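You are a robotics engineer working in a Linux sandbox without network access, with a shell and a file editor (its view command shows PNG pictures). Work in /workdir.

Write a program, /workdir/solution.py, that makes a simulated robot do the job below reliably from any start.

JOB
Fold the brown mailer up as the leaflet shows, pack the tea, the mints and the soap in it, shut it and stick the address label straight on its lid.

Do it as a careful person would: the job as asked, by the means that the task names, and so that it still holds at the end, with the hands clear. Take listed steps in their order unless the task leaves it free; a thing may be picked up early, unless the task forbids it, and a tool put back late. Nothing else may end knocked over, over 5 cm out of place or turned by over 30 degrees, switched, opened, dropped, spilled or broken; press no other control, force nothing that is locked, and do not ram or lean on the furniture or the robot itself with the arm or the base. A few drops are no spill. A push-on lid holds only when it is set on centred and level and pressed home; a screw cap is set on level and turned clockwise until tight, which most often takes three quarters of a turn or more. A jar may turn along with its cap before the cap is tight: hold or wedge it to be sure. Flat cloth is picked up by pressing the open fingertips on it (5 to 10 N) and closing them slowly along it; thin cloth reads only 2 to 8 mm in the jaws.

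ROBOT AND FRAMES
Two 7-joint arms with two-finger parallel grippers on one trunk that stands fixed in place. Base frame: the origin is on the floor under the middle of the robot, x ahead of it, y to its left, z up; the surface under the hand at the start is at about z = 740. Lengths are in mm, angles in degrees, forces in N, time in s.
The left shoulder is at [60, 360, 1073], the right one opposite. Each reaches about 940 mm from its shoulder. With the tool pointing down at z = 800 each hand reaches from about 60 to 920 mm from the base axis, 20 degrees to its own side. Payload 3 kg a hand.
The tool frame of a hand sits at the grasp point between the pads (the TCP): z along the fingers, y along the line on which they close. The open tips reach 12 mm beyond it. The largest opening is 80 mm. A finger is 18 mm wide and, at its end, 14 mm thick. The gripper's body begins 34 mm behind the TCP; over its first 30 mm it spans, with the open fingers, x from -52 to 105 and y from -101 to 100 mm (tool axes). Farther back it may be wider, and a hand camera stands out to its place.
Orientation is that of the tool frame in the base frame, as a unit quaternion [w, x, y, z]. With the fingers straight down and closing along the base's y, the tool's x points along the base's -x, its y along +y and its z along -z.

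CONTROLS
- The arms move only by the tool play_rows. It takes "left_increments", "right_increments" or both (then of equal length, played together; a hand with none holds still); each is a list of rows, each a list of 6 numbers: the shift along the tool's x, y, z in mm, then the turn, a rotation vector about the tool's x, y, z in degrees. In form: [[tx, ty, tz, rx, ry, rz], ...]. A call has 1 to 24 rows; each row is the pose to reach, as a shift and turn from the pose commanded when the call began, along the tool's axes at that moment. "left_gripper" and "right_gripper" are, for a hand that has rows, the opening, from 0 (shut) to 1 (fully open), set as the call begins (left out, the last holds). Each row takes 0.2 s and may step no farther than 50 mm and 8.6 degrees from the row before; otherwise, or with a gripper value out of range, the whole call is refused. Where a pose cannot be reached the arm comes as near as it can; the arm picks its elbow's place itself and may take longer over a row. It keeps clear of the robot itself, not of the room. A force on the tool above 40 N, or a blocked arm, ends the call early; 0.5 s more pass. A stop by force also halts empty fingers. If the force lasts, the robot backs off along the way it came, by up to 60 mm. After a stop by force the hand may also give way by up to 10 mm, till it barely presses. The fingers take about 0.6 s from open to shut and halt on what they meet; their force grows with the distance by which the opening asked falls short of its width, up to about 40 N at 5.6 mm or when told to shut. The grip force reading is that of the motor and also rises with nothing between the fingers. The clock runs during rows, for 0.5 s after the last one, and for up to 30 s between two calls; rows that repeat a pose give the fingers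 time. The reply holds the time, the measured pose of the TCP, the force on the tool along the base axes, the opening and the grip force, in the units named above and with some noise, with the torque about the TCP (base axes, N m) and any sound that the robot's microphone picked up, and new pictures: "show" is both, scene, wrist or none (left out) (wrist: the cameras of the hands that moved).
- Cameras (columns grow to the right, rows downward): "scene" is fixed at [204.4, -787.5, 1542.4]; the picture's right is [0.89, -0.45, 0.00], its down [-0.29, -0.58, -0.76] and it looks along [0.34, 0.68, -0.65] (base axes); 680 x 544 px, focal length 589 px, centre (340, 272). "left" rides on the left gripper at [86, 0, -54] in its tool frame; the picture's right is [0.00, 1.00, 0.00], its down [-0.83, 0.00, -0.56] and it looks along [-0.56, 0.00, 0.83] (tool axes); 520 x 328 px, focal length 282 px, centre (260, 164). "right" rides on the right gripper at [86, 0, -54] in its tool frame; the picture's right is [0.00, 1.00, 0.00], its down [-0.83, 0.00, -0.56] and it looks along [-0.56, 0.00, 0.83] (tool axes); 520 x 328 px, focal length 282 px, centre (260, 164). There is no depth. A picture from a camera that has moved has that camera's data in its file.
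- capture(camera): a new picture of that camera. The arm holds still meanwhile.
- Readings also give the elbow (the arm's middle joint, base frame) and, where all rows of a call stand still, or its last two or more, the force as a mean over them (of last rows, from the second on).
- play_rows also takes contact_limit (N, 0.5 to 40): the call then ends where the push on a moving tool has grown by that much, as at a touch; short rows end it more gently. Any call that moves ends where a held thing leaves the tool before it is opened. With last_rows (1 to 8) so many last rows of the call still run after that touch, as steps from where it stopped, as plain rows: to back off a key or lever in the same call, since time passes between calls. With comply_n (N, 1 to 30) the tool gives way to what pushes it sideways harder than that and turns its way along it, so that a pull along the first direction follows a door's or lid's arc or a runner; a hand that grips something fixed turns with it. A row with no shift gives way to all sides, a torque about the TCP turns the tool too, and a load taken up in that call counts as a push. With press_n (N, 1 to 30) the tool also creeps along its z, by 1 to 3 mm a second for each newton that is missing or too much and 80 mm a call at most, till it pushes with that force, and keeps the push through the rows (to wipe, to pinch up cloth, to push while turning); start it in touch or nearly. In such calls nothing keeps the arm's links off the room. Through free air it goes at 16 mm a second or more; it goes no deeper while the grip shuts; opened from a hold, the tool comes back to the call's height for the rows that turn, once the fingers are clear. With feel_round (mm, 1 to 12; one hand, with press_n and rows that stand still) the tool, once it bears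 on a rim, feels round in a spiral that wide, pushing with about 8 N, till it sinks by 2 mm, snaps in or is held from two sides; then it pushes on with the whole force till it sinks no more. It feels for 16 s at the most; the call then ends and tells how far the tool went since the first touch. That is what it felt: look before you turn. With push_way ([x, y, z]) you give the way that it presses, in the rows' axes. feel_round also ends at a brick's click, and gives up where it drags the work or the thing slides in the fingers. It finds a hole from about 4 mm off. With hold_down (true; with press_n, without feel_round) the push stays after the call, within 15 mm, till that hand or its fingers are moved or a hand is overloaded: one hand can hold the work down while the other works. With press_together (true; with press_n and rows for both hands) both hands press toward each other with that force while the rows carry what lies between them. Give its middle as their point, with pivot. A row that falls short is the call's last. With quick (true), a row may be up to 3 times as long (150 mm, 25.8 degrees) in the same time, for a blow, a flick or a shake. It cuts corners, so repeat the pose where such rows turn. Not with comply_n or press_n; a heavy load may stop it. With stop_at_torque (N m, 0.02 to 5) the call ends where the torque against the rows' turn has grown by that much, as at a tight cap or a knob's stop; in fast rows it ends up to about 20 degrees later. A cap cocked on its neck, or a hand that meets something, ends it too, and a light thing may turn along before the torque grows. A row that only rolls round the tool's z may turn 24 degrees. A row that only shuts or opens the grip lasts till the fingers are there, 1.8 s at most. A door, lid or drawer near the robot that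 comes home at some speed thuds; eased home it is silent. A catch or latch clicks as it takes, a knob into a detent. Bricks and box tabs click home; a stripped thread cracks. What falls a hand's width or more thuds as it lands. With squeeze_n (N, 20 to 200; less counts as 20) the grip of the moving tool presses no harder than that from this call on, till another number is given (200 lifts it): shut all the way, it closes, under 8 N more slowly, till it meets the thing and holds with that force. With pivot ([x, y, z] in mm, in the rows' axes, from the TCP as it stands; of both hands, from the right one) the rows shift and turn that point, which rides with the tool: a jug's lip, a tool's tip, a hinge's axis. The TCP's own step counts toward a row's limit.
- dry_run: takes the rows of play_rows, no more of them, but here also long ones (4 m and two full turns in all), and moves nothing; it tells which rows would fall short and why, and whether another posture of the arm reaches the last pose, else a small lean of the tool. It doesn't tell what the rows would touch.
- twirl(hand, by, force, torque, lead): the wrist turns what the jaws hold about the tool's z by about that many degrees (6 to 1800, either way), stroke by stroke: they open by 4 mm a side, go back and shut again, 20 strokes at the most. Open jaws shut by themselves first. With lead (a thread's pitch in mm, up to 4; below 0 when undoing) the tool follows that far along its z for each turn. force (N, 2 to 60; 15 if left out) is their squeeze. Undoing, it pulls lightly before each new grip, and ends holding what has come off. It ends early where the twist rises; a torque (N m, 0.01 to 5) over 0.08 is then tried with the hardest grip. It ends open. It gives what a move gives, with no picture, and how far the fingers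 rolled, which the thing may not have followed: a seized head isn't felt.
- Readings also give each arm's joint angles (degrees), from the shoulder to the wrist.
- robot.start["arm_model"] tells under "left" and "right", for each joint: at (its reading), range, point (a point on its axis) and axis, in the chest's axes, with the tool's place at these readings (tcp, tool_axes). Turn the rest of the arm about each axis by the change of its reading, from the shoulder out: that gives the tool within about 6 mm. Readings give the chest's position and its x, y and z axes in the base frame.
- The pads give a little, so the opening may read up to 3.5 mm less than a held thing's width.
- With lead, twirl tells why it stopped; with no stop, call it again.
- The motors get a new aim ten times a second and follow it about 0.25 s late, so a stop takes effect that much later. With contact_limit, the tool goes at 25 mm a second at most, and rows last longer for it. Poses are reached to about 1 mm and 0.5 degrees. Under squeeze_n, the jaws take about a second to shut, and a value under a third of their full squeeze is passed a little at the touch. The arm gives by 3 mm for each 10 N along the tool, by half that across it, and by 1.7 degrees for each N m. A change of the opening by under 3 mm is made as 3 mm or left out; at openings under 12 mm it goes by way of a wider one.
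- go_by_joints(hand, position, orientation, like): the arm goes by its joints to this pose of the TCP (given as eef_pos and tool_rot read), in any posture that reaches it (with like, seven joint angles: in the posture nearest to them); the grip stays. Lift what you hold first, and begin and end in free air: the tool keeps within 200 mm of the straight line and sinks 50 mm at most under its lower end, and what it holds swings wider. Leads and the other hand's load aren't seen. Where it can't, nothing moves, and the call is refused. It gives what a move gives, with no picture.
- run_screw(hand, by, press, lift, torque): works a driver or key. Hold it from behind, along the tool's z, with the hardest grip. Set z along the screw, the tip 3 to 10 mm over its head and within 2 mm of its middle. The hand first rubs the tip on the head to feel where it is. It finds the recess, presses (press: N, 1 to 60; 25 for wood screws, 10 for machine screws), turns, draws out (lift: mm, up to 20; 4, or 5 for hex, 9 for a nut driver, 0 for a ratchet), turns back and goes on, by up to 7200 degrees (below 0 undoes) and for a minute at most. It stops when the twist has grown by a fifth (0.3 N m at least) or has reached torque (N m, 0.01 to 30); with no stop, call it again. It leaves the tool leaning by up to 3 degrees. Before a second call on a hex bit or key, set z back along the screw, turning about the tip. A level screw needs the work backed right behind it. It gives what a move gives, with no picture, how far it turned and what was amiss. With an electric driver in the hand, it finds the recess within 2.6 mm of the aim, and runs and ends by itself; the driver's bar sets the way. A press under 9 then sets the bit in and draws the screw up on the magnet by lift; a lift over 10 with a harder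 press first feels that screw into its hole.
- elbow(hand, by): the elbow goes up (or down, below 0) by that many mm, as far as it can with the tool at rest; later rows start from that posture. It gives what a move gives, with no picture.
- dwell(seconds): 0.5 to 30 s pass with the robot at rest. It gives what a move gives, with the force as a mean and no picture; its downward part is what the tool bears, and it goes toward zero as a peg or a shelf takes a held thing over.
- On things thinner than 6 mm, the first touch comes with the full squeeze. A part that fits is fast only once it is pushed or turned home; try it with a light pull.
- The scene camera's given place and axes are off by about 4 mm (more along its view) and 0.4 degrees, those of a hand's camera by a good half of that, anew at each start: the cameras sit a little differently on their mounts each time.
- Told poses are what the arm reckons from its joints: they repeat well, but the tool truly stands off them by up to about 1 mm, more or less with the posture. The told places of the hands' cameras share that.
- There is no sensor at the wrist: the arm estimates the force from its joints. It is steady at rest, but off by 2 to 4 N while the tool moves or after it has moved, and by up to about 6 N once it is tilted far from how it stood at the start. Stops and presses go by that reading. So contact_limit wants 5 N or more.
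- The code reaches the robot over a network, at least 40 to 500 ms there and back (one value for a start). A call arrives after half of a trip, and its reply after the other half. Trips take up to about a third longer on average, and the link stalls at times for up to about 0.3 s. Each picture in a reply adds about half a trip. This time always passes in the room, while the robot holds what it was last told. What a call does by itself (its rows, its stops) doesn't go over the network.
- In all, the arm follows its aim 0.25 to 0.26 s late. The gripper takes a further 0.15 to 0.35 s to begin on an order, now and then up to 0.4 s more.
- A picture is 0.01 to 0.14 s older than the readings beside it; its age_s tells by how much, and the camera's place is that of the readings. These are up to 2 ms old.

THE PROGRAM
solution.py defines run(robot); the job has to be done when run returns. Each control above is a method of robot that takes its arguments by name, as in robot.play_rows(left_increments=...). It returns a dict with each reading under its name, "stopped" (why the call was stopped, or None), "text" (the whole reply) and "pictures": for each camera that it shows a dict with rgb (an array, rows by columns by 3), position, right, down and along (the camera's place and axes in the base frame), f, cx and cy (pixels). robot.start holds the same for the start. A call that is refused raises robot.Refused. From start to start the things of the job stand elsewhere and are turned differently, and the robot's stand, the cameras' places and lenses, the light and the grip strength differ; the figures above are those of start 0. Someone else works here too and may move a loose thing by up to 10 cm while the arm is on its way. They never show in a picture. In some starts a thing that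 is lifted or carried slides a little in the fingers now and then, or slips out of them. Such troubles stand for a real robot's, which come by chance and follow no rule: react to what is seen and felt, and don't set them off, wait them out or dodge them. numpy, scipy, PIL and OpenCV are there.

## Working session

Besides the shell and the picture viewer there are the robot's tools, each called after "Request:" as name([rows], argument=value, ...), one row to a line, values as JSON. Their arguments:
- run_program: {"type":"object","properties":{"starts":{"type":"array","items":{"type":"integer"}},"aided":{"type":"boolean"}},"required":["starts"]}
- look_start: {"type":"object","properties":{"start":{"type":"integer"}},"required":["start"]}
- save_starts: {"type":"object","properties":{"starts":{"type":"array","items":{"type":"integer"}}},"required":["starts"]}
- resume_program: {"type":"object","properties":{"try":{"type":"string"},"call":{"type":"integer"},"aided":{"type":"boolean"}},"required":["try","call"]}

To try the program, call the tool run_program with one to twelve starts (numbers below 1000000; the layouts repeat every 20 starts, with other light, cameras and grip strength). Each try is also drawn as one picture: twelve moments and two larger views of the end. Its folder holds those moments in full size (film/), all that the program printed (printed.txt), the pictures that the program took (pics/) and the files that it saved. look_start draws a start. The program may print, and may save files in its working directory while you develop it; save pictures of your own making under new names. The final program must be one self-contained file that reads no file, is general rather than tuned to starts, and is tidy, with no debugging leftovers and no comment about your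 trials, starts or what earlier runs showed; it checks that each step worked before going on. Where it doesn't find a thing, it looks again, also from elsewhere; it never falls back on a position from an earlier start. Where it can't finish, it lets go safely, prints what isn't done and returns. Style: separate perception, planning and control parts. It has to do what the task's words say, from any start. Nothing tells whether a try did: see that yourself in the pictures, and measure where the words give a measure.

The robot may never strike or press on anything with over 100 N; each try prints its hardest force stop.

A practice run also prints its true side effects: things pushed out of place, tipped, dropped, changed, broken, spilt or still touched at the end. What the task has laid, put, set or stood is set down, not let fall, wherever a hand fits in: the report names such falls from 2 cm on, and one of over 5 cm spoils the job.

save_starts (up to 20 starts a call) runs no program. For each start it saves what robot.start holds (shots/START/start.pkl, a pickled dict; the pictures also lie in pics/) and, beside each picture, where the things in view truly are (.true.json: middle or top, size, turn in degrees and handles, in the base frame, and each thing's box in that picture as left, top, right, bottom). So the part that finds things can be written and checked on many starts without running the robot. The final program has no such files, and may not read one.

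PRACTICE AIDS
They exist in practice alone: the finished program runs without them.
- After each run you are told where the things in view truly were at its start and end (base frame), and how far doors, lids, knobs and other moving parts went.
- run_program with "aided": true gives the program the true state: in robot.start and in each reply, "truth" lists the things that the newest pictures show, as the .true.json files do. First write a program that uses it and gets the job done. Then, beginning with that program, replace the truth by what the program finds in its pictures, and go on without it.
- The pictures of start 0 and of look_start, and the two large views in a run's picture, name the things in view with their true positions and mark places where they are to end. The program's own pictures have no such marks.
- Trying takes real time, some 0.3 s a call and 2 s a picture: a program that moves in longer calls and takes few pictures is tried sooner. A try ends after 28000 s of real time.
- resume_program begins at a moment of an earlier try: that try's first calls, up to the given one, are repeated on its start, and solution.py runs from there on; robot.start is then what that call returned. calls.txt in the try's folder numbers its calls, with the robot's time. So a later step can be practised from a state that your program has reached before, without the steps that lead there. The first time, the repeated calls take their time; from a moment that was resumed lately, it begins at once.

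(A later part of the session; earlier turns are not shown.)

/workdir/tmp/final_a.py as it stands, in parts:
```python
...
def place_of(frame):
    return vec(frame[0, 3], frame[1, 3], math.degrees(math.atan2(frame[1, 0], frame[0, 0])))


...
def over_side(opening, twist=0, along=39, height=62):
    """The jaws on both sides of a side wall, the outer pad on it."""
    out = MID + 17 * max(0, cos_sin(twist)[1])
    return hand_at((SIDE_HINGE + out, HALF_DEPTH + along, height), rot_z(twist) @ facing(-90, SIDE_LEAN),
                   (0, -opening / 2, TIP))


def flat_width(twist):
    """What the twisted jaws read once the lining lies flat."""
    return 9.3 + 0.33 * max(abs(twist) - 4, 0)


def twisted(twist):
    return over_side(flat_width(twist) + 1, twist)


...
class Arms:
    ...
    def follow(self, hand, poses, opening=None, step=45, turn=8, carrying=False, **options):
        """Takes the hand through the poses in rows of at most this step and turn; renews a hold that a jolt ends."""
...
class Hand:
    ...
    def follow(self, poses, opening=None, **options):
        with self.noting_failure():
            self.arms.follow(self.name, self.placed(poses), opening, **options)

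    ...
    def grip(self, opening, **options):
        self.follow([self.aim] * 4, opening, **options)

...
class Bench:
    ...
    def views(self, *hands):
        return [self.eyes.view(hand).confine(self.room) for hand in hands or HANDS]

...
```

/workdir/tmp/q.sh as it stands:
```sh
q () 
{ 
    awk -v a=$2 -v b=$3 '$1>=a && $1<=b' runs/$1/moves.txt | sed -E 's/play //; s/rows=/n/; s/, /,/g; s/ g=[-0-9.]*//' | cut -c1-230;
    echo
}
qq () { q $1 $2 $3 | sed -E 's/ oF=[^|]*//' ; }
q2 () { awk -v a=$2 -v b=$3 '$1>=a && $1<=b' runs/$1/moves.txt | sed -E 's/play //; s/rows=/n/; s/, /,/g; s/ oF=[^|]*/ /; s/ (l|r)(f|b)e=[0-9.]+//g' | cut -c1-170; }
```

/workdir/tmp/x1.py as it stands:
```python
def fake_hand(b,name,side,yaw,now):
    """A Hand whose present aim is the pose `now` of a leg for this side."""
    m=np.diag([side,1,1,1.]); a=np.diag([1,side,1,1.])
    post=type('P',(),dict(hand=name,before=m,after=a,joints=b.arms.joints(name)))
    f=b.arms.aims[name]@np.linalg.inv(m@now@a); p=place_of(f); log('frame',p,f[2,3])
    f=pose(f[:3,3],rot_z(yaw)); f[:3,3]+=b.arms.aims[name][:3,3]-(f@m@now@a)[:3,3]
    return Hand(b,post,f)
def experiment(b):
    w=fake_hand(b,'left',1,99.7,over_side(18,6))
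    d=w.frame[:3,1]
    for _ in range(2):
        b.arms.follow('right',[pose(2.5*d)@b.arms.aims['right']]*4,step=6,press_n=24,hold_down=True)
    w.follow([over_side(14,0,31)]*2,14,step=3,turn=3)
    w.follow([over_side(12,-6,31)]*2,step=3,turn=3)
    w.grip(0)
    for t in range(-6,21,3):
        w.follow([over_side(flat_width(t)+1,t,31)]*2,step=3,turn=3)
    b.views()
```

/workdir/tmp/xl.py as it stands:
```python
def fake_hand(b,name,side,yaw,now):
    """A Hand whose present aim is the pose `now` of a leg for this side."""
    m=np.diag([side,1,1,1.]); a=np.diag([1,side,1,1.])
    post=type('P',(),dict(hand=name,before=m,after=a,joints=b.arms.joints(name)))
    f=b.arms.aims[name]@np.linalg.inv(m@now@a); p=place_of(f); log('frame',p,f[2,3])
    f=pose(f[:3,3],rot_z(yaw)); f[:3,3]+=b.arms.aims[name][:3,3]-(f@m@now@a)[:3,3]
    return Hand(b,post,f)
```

Request:
resume_program(try="088_start100", call=192, aided=true)

```text
start 100: the program ran to its end; ended at 434 s after 18 calls; force stops 0; side effects: wo box front is still touched; wo box right side is still touched; wo box right inner is still touched; picture: runs/091_start100/film.png
truly, at the start (base frame, mm): brown mailer middle [570.0, -114.0, 741.0], turned 62.0 degrees; tea middle [550.0, 219.0, 750.0], turned -29.0 degrees; brown mailer inside top [567.0, -113.0, 743.0], turned 62.0 degrees; mints middle [763.0, 155.0, 749.0], turned 26.0 degrees; soap middle [437.0, 246.0, 750.0], turned -169.0 degrees; address label middle [738.0, -449.0, 815.0], turned -69.0 degrees; brown mailer left wall top middle [490.0, -266.0, 741.0], turned to 0.0 degrees (shut 90.0, open 0.0); brown mailer left outer wall middle [507.0, -235.0, 741.0], turned to 0.0 degrees (shut 90.0, open 0.0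); brown mailer left inner wall middle [473.0, -298.0, 741.0], turned to 0.0 degrees (shut 90.0, open 0.0); brown mailer left back ear middle [429.0, -184.0, 741.0], turned to 0.0 degrees (shut 90.0, open 0.0); brown mailer left front ear middle [593.0, -271.0, 741.0], turned to -0.0 degrees (shut 90.0, open 0.0); brown mailer left lid wing middle [350.0, -129.0, 741.0], turned to 0.0 degrees (shut 90.0, open 0.0); brown mailer back wall middle [487.0, -70.0, 741.0], turned to -0.0 degrees (shut 90.0, open 0.0); brown mailer front wall middle [653.0, -158.0, 741.0], turned to 0.0 degrees (shut 90.0, open 0.0); brown mailer right back ear middle [548.0, 42.0, 741.0], turned to 0.0 degrees (shut 90.0, open 0.0); brown mailer right inner wall middle [667.0, 69.0, 741.0], turned to 0.0 degrees (shut 90.0, open 0.0)
truly, at the end (base frame, mm): brown mailer middle [536.0, -94.0, 803.0], turned 99.0 degrees; tea middle [550.0, 219.0, 750.0], turned -29.0 degrees; mints middle [763.0, 155.0, 749.0], turned 26.0 degrees; soap middle [437.0, 246.0, 750.0], turned -169.0 degrees; address label middle [738.0, -449.0, 815.0], turned -69.0 degrees; brown mailer right outer wall middle [487.0, 3.0, 804.0], turned to 90.4 degrees (shut 90.0, open 0.0); brown mailer front wall middle [506.0, -99.0, 865.0], turned to 89.8 degrees (shut 90.0, open 0.0); brown mailer right front ear middle [490.0, 0.0, 838.0], turned to 89.9 degrees (shut 90.0, open 0.0); brown mailer left front ear middle [522.0, -197.0, 838.0], turned to 89.7 degrees (shut 90.0, open 0.0); brown mailer back wall middle [502.0, -99.0, 742.0], turned to 88.5 degrees (shut 90.0, open 0.0); brown mailer left back ear middle [520.0, -197.0, 769.0], turned to 90.8 degrees (shut 90.0, open 0.0); brown mailer left outer wall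 middle [557.0, -228.0, 803.0], turned to 0.8 degrees (shut 90.0, open 0.0); brown mailer lid middle [411.0, -114.0, 742.0], turned to 0.1 degrees (shut 90.0, open 0.0); brown mailer left wall top middle [563.0, -264.0, 803.0], turned to -0.0 degrees (shut 90.0, open 0.0); brown mailer left lid wing middle [429.0, -229.0, 742.0], turned to 0.2 degrees (shut 90.0, open 0.0); brown mailer left inner wall middle [568.0, -299.0, 803.0], turned to -0.0 degrees (shut 90.0, open 0.0)
truly, parts that move: brown mailer left wall top turns from 90 (shut) to 0 (open) degrees: 0 at the start, 0 to 0 on the way, -0 at the end; brown mailer left outer wall turns from 90 (shut) to 0 (open) degrees: 0 at the start, 0 to 1 on the way, 0.8 at the end; brown mailer left inner wall turns from 90 (shut) to 0 (open) degrees: 0 at the start, 0 to 0 on the way, -0 at the end; brown mailer left back ear turns from 90 (shut) to 0 (open) degrees: 0 at the start, 0 to 90.8 on the way, 90.8 at the end; brown mailer left front ear turns from 90 (shut) to 0 (open) degrees: -0 at the start, -0 to 89.7 on the way, 89.7 at the end; brown mailer left lid wing turns from 90 (shut) to 0 (open) degrees: 0 at the start, 0 to 0.2 on the way, 0.2 at the end; brown mailer back wall turns from 90 (shut) to 0 (open) degrees: -0 at the start, -0 to 88.8 on the way, 88.5 at the end; brown mailer front wall turns from 90 (shut) to 0 (open) degrees: 0 at the start, 0 to 91.3 on the way, 89.8 at the end
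```

```bash
cd /workdir && . tmp/q.sh; r=$(ls runs | tail -1); echo $r; grep "#" runs/$r/log.txt|cut -c1-100; q2 $r 0 100; head -1 runs/$r/moves.txt | cut -d'|' -f2
```

```text
091_start100
   #9 play_rows heard: click, click
END #16 t=432 real=37
1 r n4 p=[519.8,-117.9,881.2] F=[2.3,-0.9,22.8] w=44.1 g=0.3 | mailer@538,-94,803,100 tea@550,219,750,-29 mints@763,155,749,26 soap@437,246,750,-169 label@738,-449,815,-6
2 r n4 p=[516.8,-118.5,881.3] F=[1.5,-1.2,25.3] w=44.1 g=0.4 | mailer@536,-94,803,100 riw=107.0 rwt=62.4 fw=89.4 bw=88.8
3 l n4 p=[478.2,-3.6,807.5] F=[-6.4,-1.5,0.3] w=14.4 g=0.5 | riw=106.1 rwt=69.1 row=90.4 fw=89.8 bw=88.5
4 l n4 p=[477.9,-2.9,807.7] F=[-3.4,-5.9,-0.3] w=14.4 g=0.7 | riw=105.1 rwt=68.3 row=89.5
5 l n4 p=[478.9,-1.6,807.8] F=[-0.4,-4.7,2.3] w=10.1 g=30.6 | rwt=75.3 row=89.8 fw=90.1
6 l n2 p=[478.9,-1.6,807.8] F=[-0.3,-4.7,2.1] w=10.1 g=31.2 | 
7 l n2 p=[479.0,-1.7,807.7] F=[0.9,-4.7,3.5] w=9.4 g=30.7 | riw=102.7 rwt=77.5
8 l n3 p=[479.0,-1.9,807.6] F=[-0.3,-2.4,2.6] w=9.4 g=31.2 | riw=101.2 rwt=79.1 row=90.2 fw=89.8
9 l n3 p=[478.9,-1.9,807.7] F=[-1.5,-3.7,-1.8] w=9.4 g=31.0 | riw=100.7 rwt=79.6
10 l n2 p=[478.8,-2.0,807.6] F=[-2.1,-1.2,1.5] w=10.1 g=31.3 | 
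11 l n2 p=[478.7,-2.1,807.7] F=[-2.4,-3.2,-0.2] w=11.3 g=31.4 | riw=100.4 rwt=79.9
12 l n3 p=[479.0,-2.4,807.6] F=[-5.6,-0.4,-0.1] w=12.5 g=30.5 | riw=99.9 rwt=80.5
13 l n2 p=[479.5,-2.5,807.7] F=[-6.5,-2.0,-0.6] w=13.7 g=30.7 | riw=99.6 rwt=80.8
14 l n2 p=[479.8,-2.4,807.4] F=[-4.2,-0.9,0.9] w=15.2 g=30.7 | riw=99.3
 mailer@538,-94,803,100 tea@550,219,750,-29 mints@763,155,749,26 soap@437,246,750,-169 label@738,-449,815,-69 riw=107.3 rwt=61.4 row=89.4 fw=90.7 rfe=89.5 lfe=89.7 bw=87.5 lbe=90.8 low=1.0
```

```bash
cd /workdir && cat tmp/xl.py > tmp/x1.py; cat >> tmp/x1.py <<'E'
def experiment(b):
    w=fake_hand(b,'left',1,90,over_side(18,6)); 
    yaw=place_of(b.arms.aims['left']@np.linalg.inv(over_side(18,6)))[2]
    w=fake_hand(b,'left',1,yaw,over_side(18,6)); b.views()
    w.follow([over_side(18,6)]*2); w.follow([over_side(18,6)]*2)
    w.follow([over_side(14,0,30)]*2,14,step=3,turn=3)
    w.follow([over_side(12,-6,30)]*2,step=3,turn=3)
    w.grip(0)
    for t in range(-6,21,3):
        w.follow([over_side(flat_width(t)+1,t,30)]*2,step=3,turn=3)
        if b.arms.clicked: break
    w.follow([over_side(14,0,30)]*4,15,step=3,turn=3)
    for al in range(28,15,-2):
        w.follow([over_side(14,0,al)]*2,step=3)
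    w.follow([over_side(14,0,35)]*2,step=3)
    b.views()
E
./dv x=tmp/x1.py
```

```text
(no output)
```

Request:
resume_program(try="087_start100", call=340, aided=true)

```text
start 100: the program ran to its end; ended at 728 s after 29 calls; force stops 0; side effects: wo box front is still touched; picture: runs/092_start100/film.png
truly, at the start (base frame, mm): brown mailer middle [570.0, -114.0, 741.0], turned 62.0 degrees; tea middle [550.0, 219.0, 750.0], turned -29.0 degrees; brown mailer inside top [567.0, -113.0, 743.0], turned 62.0 degrees; mints middle [763.0, 155.0, 749.0], turned 26.0 degrees; soap middle [437.0, 246.0, 750.0], turned -169.0 degrees; address label middle [738.0, -449.0, 815.0], turned -69.0 degrees; brown mailer left wall top middle [490.0, -266.0, 741.0], turned to 0.0 degrees (shut 90.0, open 0.0); brown mailer left outer wall middle [507.0, -235.0, 741.0], turned to 0.0 degrees (shut 90.0, open 0.0); brown mailer left inner wall middle [473.0, -298.0, 741.0], turned to 0.0 degrees (shut 90.0, open 0.0); brown mailer left back ear middle [429.0, -184.0, 741.0], turned to 0.0 degrees (shut 90.0, open 0.0); brown mailer left front ear middle [593.0, -271.0, 741.0], turned to -0.0 degrees (shut 90.0, open 0.0); brown mailer left lid wing middle [350.0, -129.0, 741.0], turned to 0.0 degrees (shut 90.0, open 0.0); brown mailer back wall middle [487.0, -70.0, 741.0], turned to -0.0 degrees (shut 90.0, open 0.0); brown mailer front wall middle [653.0, -158.0, 741.0], turned to 0.0 degrees (shut 90.0, open 0.0); brown mailer right back ear middle [548.0, 42.0, 741.0], turned to 0.0 degrees (shut 90.0, open 0.0); brown mailer right inner wall middle [667.0, 69.0, 741.0], turned to 0.0 degrees (shut 90.0, open 0.0)
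truly, at the end (base frame, mm): brown mailer middle [579.0, -65.0, 803.0], turned 76.0 degrees; tea middle [626.0, 510.0, 750.0], turned -29.0 degrees; brown mailer inside top [578.0, -65.0, 799.0], turned 76.0 degrees; address label middle [738.0, -449.0, 815.0], turned -69.0 degrees; brown mailer front wall middle [548.0, -57.0, 864.0], turned to 91.2 degrees (shut 90.0, open 0.0); brown mailer right inner wall middle [546.0, 70.0, 803.0], turned to 70.7 degrees (shut 90.0, open 0.0); brown mailer right front ear middle [573.0, 40.0, 836.0], turned to 89.5 degrees (shut 90.0, open 0.0); brown mailer right back ear middle [573.0, 41.0, 769.0], turned to 86.3 degrees (shut 90.0, open 0.0); brown mailer right lid wing middle [484.0, 77.0, 742.0], turned to 0.3 degrees (shut 90.0, open 0.0); brown mailer right outer wall middle [588.0, 64.0, 803.0], turned to 41.5 degrees (shut 90.0, open 0.0); brown mailer right wall top middle [569.0, 94.0, 803.0], turned to 42.3 degrees (shut 90.0, open 0.0); brown mailer left inner wall middle [524.0, -151.0, 803.0], turned to 94.7 degrees (shut 90.0, open 0.0); brown mailer left outer wall middle [523.0, -158.0, 803.0], turned to 89.6 degrees (shut 90.0, open 0.0); brown mailer left wall top middle [492.0, -147.0, 803.0], turned to 84.6 degrees (shut 90.0, open 0.0); brown mailer lid middle [458.0, -36.0, 742.0], turned to 0.1 degrees (shut 90.0, open 0.0); brown mailer back wall middle [547.0, -57.0, 741.0], turned to 90.1 degrees (shut 90.0, open 0.0)
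truly, parts that move: brown mailer left wall top turns from 90 (shut) to 0 (open) degrees: 0 at the start, 0 to 85.8 on the way, 84.6 at the end; brown mailer left outer wall turns from 90 (shut) to 0 (open) degrees: 0 at the start, 0 to 90.4 on the way, 89.6 at the end; brown mailer left inner wall turns from 90 (shut) to 0 (open) degrees: 0 at the start, 0 to 114.9 on the way, 94.7 at the end; brown mailer left back ear turns from 90 (shut) to 0 (open) degrees: 0 at the start, 0 to 169.2 on the way, 89.5 at the end; brown mailer left front ear turns from 90 (shut) to 0 (open) degrees: -0 at the start, -0 to 168.6 on the way, 89.6 at the end; brown mailer left lid wing turns from 90 (shut) to 0 (open) degrees: 0 at the start, 0 to 1.3 on the way, 1.3 at the end; brown mailer back wall turns from 90 (shut) to 0 (open) degrees: -0 at the start, -0 to 90.1 on the way, 90.1 at the end; brown mailer front wall turns from 90 (shut) to 0 (open) degrees: 0 at the start, -7.3 to 92.2 on the way, 91.2 at the end
```

```bash
cd /workdir && . tmp/q.sh; r=$(ls runs | tail -1); echo $r; grep "#\|frame" runs/$r/log.txt|cut -c1-100; q2 $r 0 100; head -1 runs/$r/moves.txt | cut -d'|' -f2
```

```text
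092_start100
frame [615.4 -61.7  90.1] 738.5716926537688
frame [615.4 -61.7  90.1] 738.5716926537688
END #27 t=727 real=56
3 l n2 p=[504.8,34.7,805.8] F=[-4.8,-1.9,0.3] w=19.5 g=0.8 | mailer@570,-62,803,82 tea@626,510,750,-29 mints@763,155,749,26 soap@437,246,750,-169 label@738,-449,815,-69 r
4 l n2 p=[504.8,34.7,805.8] F=[-5.1,-1.8,0.4] w=19.5 g=0.4 | 
5 l n4 p=[510.7,36.3,805.4] F=[-9.8,-1.4,-1.2] w=14.0 g=2.2 | mailer@574,-63,803,80 riw=75.0 rwt=45.0 row=50.0
6 l n4 p=[510.4,37.9,805.4] F=[-6.7,-1.7,-0.1] w=14.0 g=1.6 | 
7 l n4 p=[510.4,38.0,805.9] F=[-6.2,-2.6,-0.7] w=0.0 g=23.6 | riw=76.8 row=43.7
8 l n2 p=[510.4,38.1,805.9] F=[-6.2,-2.7,-0.7] w=0.0 g=23.8 | 
9 l n2 p=[511.3,37.9,805.9] F=[-7.3,-3.3,-0.6] w=0.0 g=23.4 | row=43.2
10 l n2 p=[511.7,37.5,805.8] F=[-6.4,-1.1,-1.7] w=0.0 g=23.9 | riw=77.2 row=42.5
11 l n2 p=[512.2,38.2,805.7] F=[-4.6,-2.3,-1.9] w=0.0 g=24.0 | riw=77.6 row=41.2
12 l n3 p=[513.1,38.1,805.5] F=[-5.9,-2.9,-1.7] w=0.0 g=24.2 | riw=77.9 row=40.6
13 l n2 p=[514.0,37.4,806.2] F=[-5.1,-4.0,-1.9] w=0.0 g=24.5 | riw=78.2 row=39.6
14 l n2 p=[514.8,38.0,805.6] F=[-4.0,-2.2,-0.6] w=0.0 g=23.5 | riw=78.7 rwt=45.3 row=37.9
15 l n3 p=[516.1,38.1,806.0] F=[-2.4,-0.2,-0.9] w=0.0 g=23.9 | riw=79.3 row=36.4
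16 l n3 p=[516.8,37.5,806.5] F=[-3.2,-2.1,-1.5] w=0.0 g=24.3 | row=35.9
17 l n10 p=[514.0,36.2,806.3] F=[-1.8,-2.2,-1.0] w=14.8 g=0.0 | rwt=44.7 row=34.4
18 l n2 p=[516.0,35.8,806.4] F=[-2.2,-1.6,-0.2] w=14.8 g=0.1 | riw=80.8 row=33.8
19 l n2 p=[516.9,35.9,806.4] F=[-4.0,-1.5,-2.4] w=14.8 g=0.1 | riw=81.1 row=33.1
20 l n2 p=[517.9,35.9,806.4] F=[-5.8,-1.3,-0.7] w=15.2 g=0.2 | mailer@576,-64,803,78
21 l n2 p=[519.6,36.5,806.6] F=[-6.0,-1.4,-1.6] w=14.8 g=0.1 | row=32.5
22 l n2 p=[522.0,36.4,806.6] F=[-8.7,-0.4,0.2] w=15.2 g=1.1 | 
23 l n2 p=[523.9,36.6,806.5] F=[-7.3,-2.3,-2.3] w=15.2 g=0.6 | mailer@578,-64,803,77 riw=81.4
24 l n2 p=[525.8,36.6,806.5] F=[-8.2,-1.1,-0.4] w=15.2 g=1.1 | 
25 l n8 p=[509.8,36.2,806.7] F=[-0.6,-0.4,-0.4] w=14.8 g=0.0 | riw=70.7 rwt=42.3 row=41.4
 mailer@570,-62,803,82 tea@626,510,750,-29 mints@763,155,749,26 soap@437,246,750,-169 label@738,-449,815,-69 riw=74.7 fw=91.2 rfe=89.5 rbe=86.4 rwt=44.7 row=51.8 lfe=89.6 liw=94.7 low=89.6 lwt=84.6 rlw=0.3
```

```bash
cd /workdir; grep -c REFUSED runs/085_start64/log.txt; cat tmp/xl.py > tmp/x1.py; cat >> tmp/x1.py <<'E'
def experiment(b):
    yaw=place_of(b.arms.aims['right']@np.linalg.inv(np.diag([-1,1,1,1.])@twisted(10)@np.diag([1,-1,1,1.])))[2]
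    w=fake_hand(b,'right',-1,yaw,twisted(10)); b.views()
    w.follow([twisted(10)]*2)
    w.follow([over_side(14)]*4,15,step=3,turn=3)
    for al in (33,*range(30,15,-2)):
        w.follow([over_side(14,0,al)]*2,step=3)
    w.follow([over_side(14,0,35)]*2,step=3)
    b.views()
E
./dv x=tmp/x1.py
```

```text
1
```

Request:
resume_program(try="085_start64", call=275, aided=true)

```text
start 64: the program ran to its end; ended at 579 s after 18 calls; force stops 0; side effects: wo box front is still touched; wo box left side is still touched; picture: runs/093_start64/film.png
truly, at the start (base frame, mm): brown mailer middle [549.0, -10.0, 741.0], turned -137.0 degrees; tea middle [660.0, 342.0, 750.0], turned -41.0 degrees; brown mailer inside top [551.0, -13.0, 743.0], turned -137.0 degrees; mints middle [424.0, 374.0, 749.0], turned 11.0 degrees; soap middle [526.0, 270.0, 750.0], turned -29.0 degrees; address label middle [464.0, -291.0, 815.0], turned -110.0 degrees; brown mailer right back ear middle [517.0, -165.0, 741.0], turned to 0.0 degrees (shut 90.0, open 0.0); label feeder middle [501.0, -305.0, 777.0], turned -110.0 degrees; brown mailer right lid wing middle [590.0, -227.0, 741.0], turned to 0.0 degrees (shut 90.0, open 0.0); brown mailer right outer wall middle [448.0, -102.0, 741.0], turned to 0.0 degrees (shut 90.0, open 0.0); brown mailer right wall top middle [422.0, -127.0, 741.0], turned to 0.0 degrees (shut 90.0, open 0.0); brown mailer back wall middle [612.0, -80.0, 741.0], turned to -0.0 degrees (shut 90.0, open 0.0); brown mailer right inner wall middle [396.0, -150.0, 741.0], turned to 0.0 degrees (shut 90.0, open 0.0); brown mailer lid middle [675.0, -148.0, 741.0], turned to -0.0 degrees (shut 90.0, open 0.0); brown mailer right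 front ear middle [392.0, -28.0, 741.0], turned to -0.0 degrees (shut 90.0, open 0.0); brown mailer tuck flap middle [735.0, -213.0, 741.0], turned to -0.0 degrees (shut 90.0, open 0.0)
truly, at the end (base frame, mm): brown mailer middle [521.0, 102.0, 803.0], turned 92.0 degrees; tea middle [660.0, 342.0, 750.0], turned -41.0 degrees; brown mailer inside top [520.0, 102.0, 799.0], turned 92.0 degrees; mints middle [424.0, 374.0, 749.0], turned 11.0 degrees; brown mailer left wall top middle [459.0, 1.0, 804.0], turned to 81.0 degrees (shut 90.0, open 0.0); brown mailer left inner wall middle [490.0, 5.0, 804.0], turned to 98.3 degrees (shut 90.0, open 0.0); brown mailer left outer wall middle [492.0, -2.0, 804.0], turned to 90.4 degrees (shut 90.0, open 0.0); brown mailer left front ear middle [494.0, 2.0, 837.0], turned to 90.0 degrees (shut 90.0, open 0.0); brown mailer front wall middle [490.0, 101.0, 864.0], turned to 91.2 degrees (shut 90.0, open 0.0); brown mailer right front ear middle [489.0, 201.0, 837.0], turned to 89.6 degrees (shut 90.0, open 0.0); brown mailer right inner wall middle [485.0, 198.0, 804.0], turned to 90.0 degrees (shut 90.0, open 0.0); brown mailer right outer wall middle [486.0, 205.0, 804.0], turned to 89.6 degrees (shut 90.0, open 0.0); brown mailer right wall top middle [453.0, 200.0, 804.0], turned to 89.4 degrees (shut 90.0, open 0.0); brown mailer back wall middle [487.0, 101.0, 742.0], turned to 89.5 degrees (shut 90.0, open 0.0); brown mailer lid middle [395.0, 99.0, 744.0], turned to 0.2 degrees (shut 90.0, open 0.0); brown mailer right lid wing middle [391.0, 215.0, 744.0], turned to 0.0 degrees (shut 90.0, open 0.0)
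truly, parts that move: brown mailer right back ear turns from 90 (shut) to 0 (open) degrees: 0 at the start, 0 to 168.5 on the way, 89.5 at the end; brown mailer right lid wing turns from 90 (shut) to 0 (open) degrees: 0 at the start, 0 to 0 on the way, 0 at the end; brown mailer right outer wall turns from 90 (shut) to 0 (open) degrees: 0 at the start, 0 to 90.4 on the way, 89.6 at the end; brown mailer right wall top turns from 90 (shut) to 0 (open) degrees: 0 at the start, 0 to 98.5 on the way, 89.4 at the end; brown mailer back wall turns from 90 (shut) to 0 (open) degrees: -0 at the start, -0 to 89.5 on the way, 89.5 at the end; brown mailer right inner wall turns from 90 (shut) to 0 (open) degrees: 0 at the start, 0 to 108.5 on the way, 90 at the end; brown mailer lid turns from 90 (shut) to 0 (open) degrees: -0 at the start, -0 to 0.5 on the way, 0.2 at the end; brown mailer right front ear turns from 90 (shut) to 0 (open) degrees: -0 at the start, -0 to 169.4 on the way, 89.6 at the end
```

```bash
cd /workdir && . tmp/q.sh; r=$(ls runs | tail -1); echo $r; grep "#\|frame" runs/$r/log.txt|cut -c1-100; q2 $r 0 100; head -1 runs/$r/moves.txt | cut -d'|' -f2
```

```text
093_start64
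frame [577.1 103.4  91.1] 739.1964391146555
END #16 t=578 real=27
3 r n2 p=[468.4,2.3,806.8] F=[-0.4,-5.0,-0.9] w=11.8 g=29.5 | mailer@519,102,803,90 tea@660,342,750,-41 mints@424,374,749,11 soap@541,541,750,-30 label@464,-291,815,-110 
4 r n7 p=[468.0,4.5,806.5] F=[3.3,-3.8,-0.5] w=14.8 g=0.1 | liw=99.4
5 r n3 p=[474.1,4.8,806.8] F=[4.0,-4.2,-0.7] w=14.8 g=0.3 | 
6 r n3 p=[477.2,4.4,806.4] F=[3.3,-4.7,-0.5] w=14.8 g=0.2 | low=90.0
7 r n2 p=[477.7,4.4,806.7] F=[0.5,-4.8,0.0] w=14.8 g=0.1 | 
8 r n2 p=[479.0,4.1,806.9] F=[-1.8,-4.5,-0.7] w=14.8 g=0.1 | 
9 r n2 p=[480.6,4.4,806.9] F=[-2.0,-6.7,0.3] w=15.0 g=0.4 | low=90.4
10 r n2 p=[481.5,4.0,807.2] F=[-4.7,-6.6,2.4] w=14.8 g=0.4 | mailer@521,102,803,91
11 r n2 p=[483.3,3.9,806.9] F=[-5.7,-9.9,2.6] w=15.0 g=0.3 | lwt=80.5 liw=98.8
12 r n2 p=[485.2,3.3,806.8] F=[-4.4,-9.2,-0.8] w=14.8 g=0.4 | mailer@523,102,803,92
13 r n2 p=[487.8,2.8,806.4] F=[-4.5,-8.8,-0.5] w=14.8 g=0.1 | lwt=81.0 liw=98.3
14 r n8 p=[473.1,3.7,806.9] F=[5.5,-5.5,-2.0] w=15.2 g=1.2 | mailer@521,102,803,92
 mailer@519,102,803,90 tea@660,342,750,-41 mints@424,374,749,11 soap@541,541,750,-30 label@464,-291,815,-110 lwt=79.8 liw=100.5 low=90.4 lfe=90.0 lbe=90.0 fw=91.2 rfe=89.6 riw=90.0 row=89.6
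```

```bash
cd /workdir; grep -n "SQUARE" src/*.py | cut -c1-150; for r in runs/08[2-5]* runs/088*; do echo -n "${r:5} "; grep -B0 "square" $r/log.txt | grep "ow=" | sed -E 's/.*square ([0-9.]+) ([0-9.]+) ([0-9.]+).*bw=[0-9]+\/([0-9.?]+).*/\3\/\4/' | tr '\n' ' '; echo; done
```

```text
src/50_moves.py:11:SQUARE = 88.0
src/50_moves.py:106:             (2 * SQUARE, SQUARE, SQUARE, 65)]
src/50_moves.py:127:def roof_hold(back=SQUARE):
src/50_moves.py:129:    middle = moved(on_its_back(back, min(2 * SQUARE - back, 92))['front'], (-25, -HALF_DEPTH - 4 - ROOF_OPENING / 2, 0))
src/50_moves.py:130:    return hand_at(middle, rot_x(180 - 2 * SQUARE) @ facing(180, -20), (FINGER_HALF, 0, TIP))
src/50_moves.py:145:        along = 65 * s + radius * s2 - off * c2 - height * cos_sin(SQUARE)[0]
src/65_acts.py:3:C_SHAPE = MAILER.like(angles={**dict.fromkeys(EARS, 90), 'back': SQUARE, 'front': SQUARE}, lies_on='back')
src/80_job.py:89:    shift = ear_pinch(SQUARE, SQUARE, 0)[:3, 3] - ear_pinch(back, max(front, 78), 0)[:3, 3]
src/80_job.py:92:        bench.mailer = bench.mailer.like(angles=dict.fromkeys(('back', 'front'), SQUARE))
src/80_job.py:98:        short = SQUARE - read_walls(bench, ('wall', side))[0]
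src/80_job.py:102:        bench.mailer = bench.mailer.like(angles=dict.fromkeys(('back', 'front'), SQUARE))
082_start42 88.9/89.7 87.9/88.6 
082_start43 
082_start45 88.1/88.7 
082_start47 83.2/83.3 86.3/86.6 88.0/88.2 
082_start48 88.8/89.3 
082_start51 88.4/88.8 
082_start53 89.0/89.2 88.0/88.2 
082_start55 85.8/85.9 88.2/88.5 
082_start56 90.0/90.1 87.9/88.2 
082_start57 86.9/87.4 87.7/88.4 
082_start58 85.5/85.7 88.0/88.3 
082_start60 86.2/85.0 86.9/85.9 88.2/87.2 
083_start55 85.8/85.5 87.7/87.3 
084_start43 89.0/88.7 88.0/87.8 
085_start61 90.1/89.8 87.5/87.4 
085_start62 89.0/89.2 87.9/88.1 
085_start63 89.6/89.4 87.9/87.9 
085_start64 85.7/85.9 87.9/88.1 
085_start66 90.3/90.3 87.6/87.6 
085_start69 89.0/89.1 87.9/88.2 
085_start70 87.9/87.6 
085_start72 90.1/89.6 88.1/87.7 
085_start74 89.1/88.8 87.7/87.6 
085_start75 85.8/85.9 88.1/88.2 
085_start79 88.4/88.8 
085_start80 86.5/85.6 87.9/87.0 
088_start100 86.8/85.4 87.7/86.5 88.0/87.1 
```

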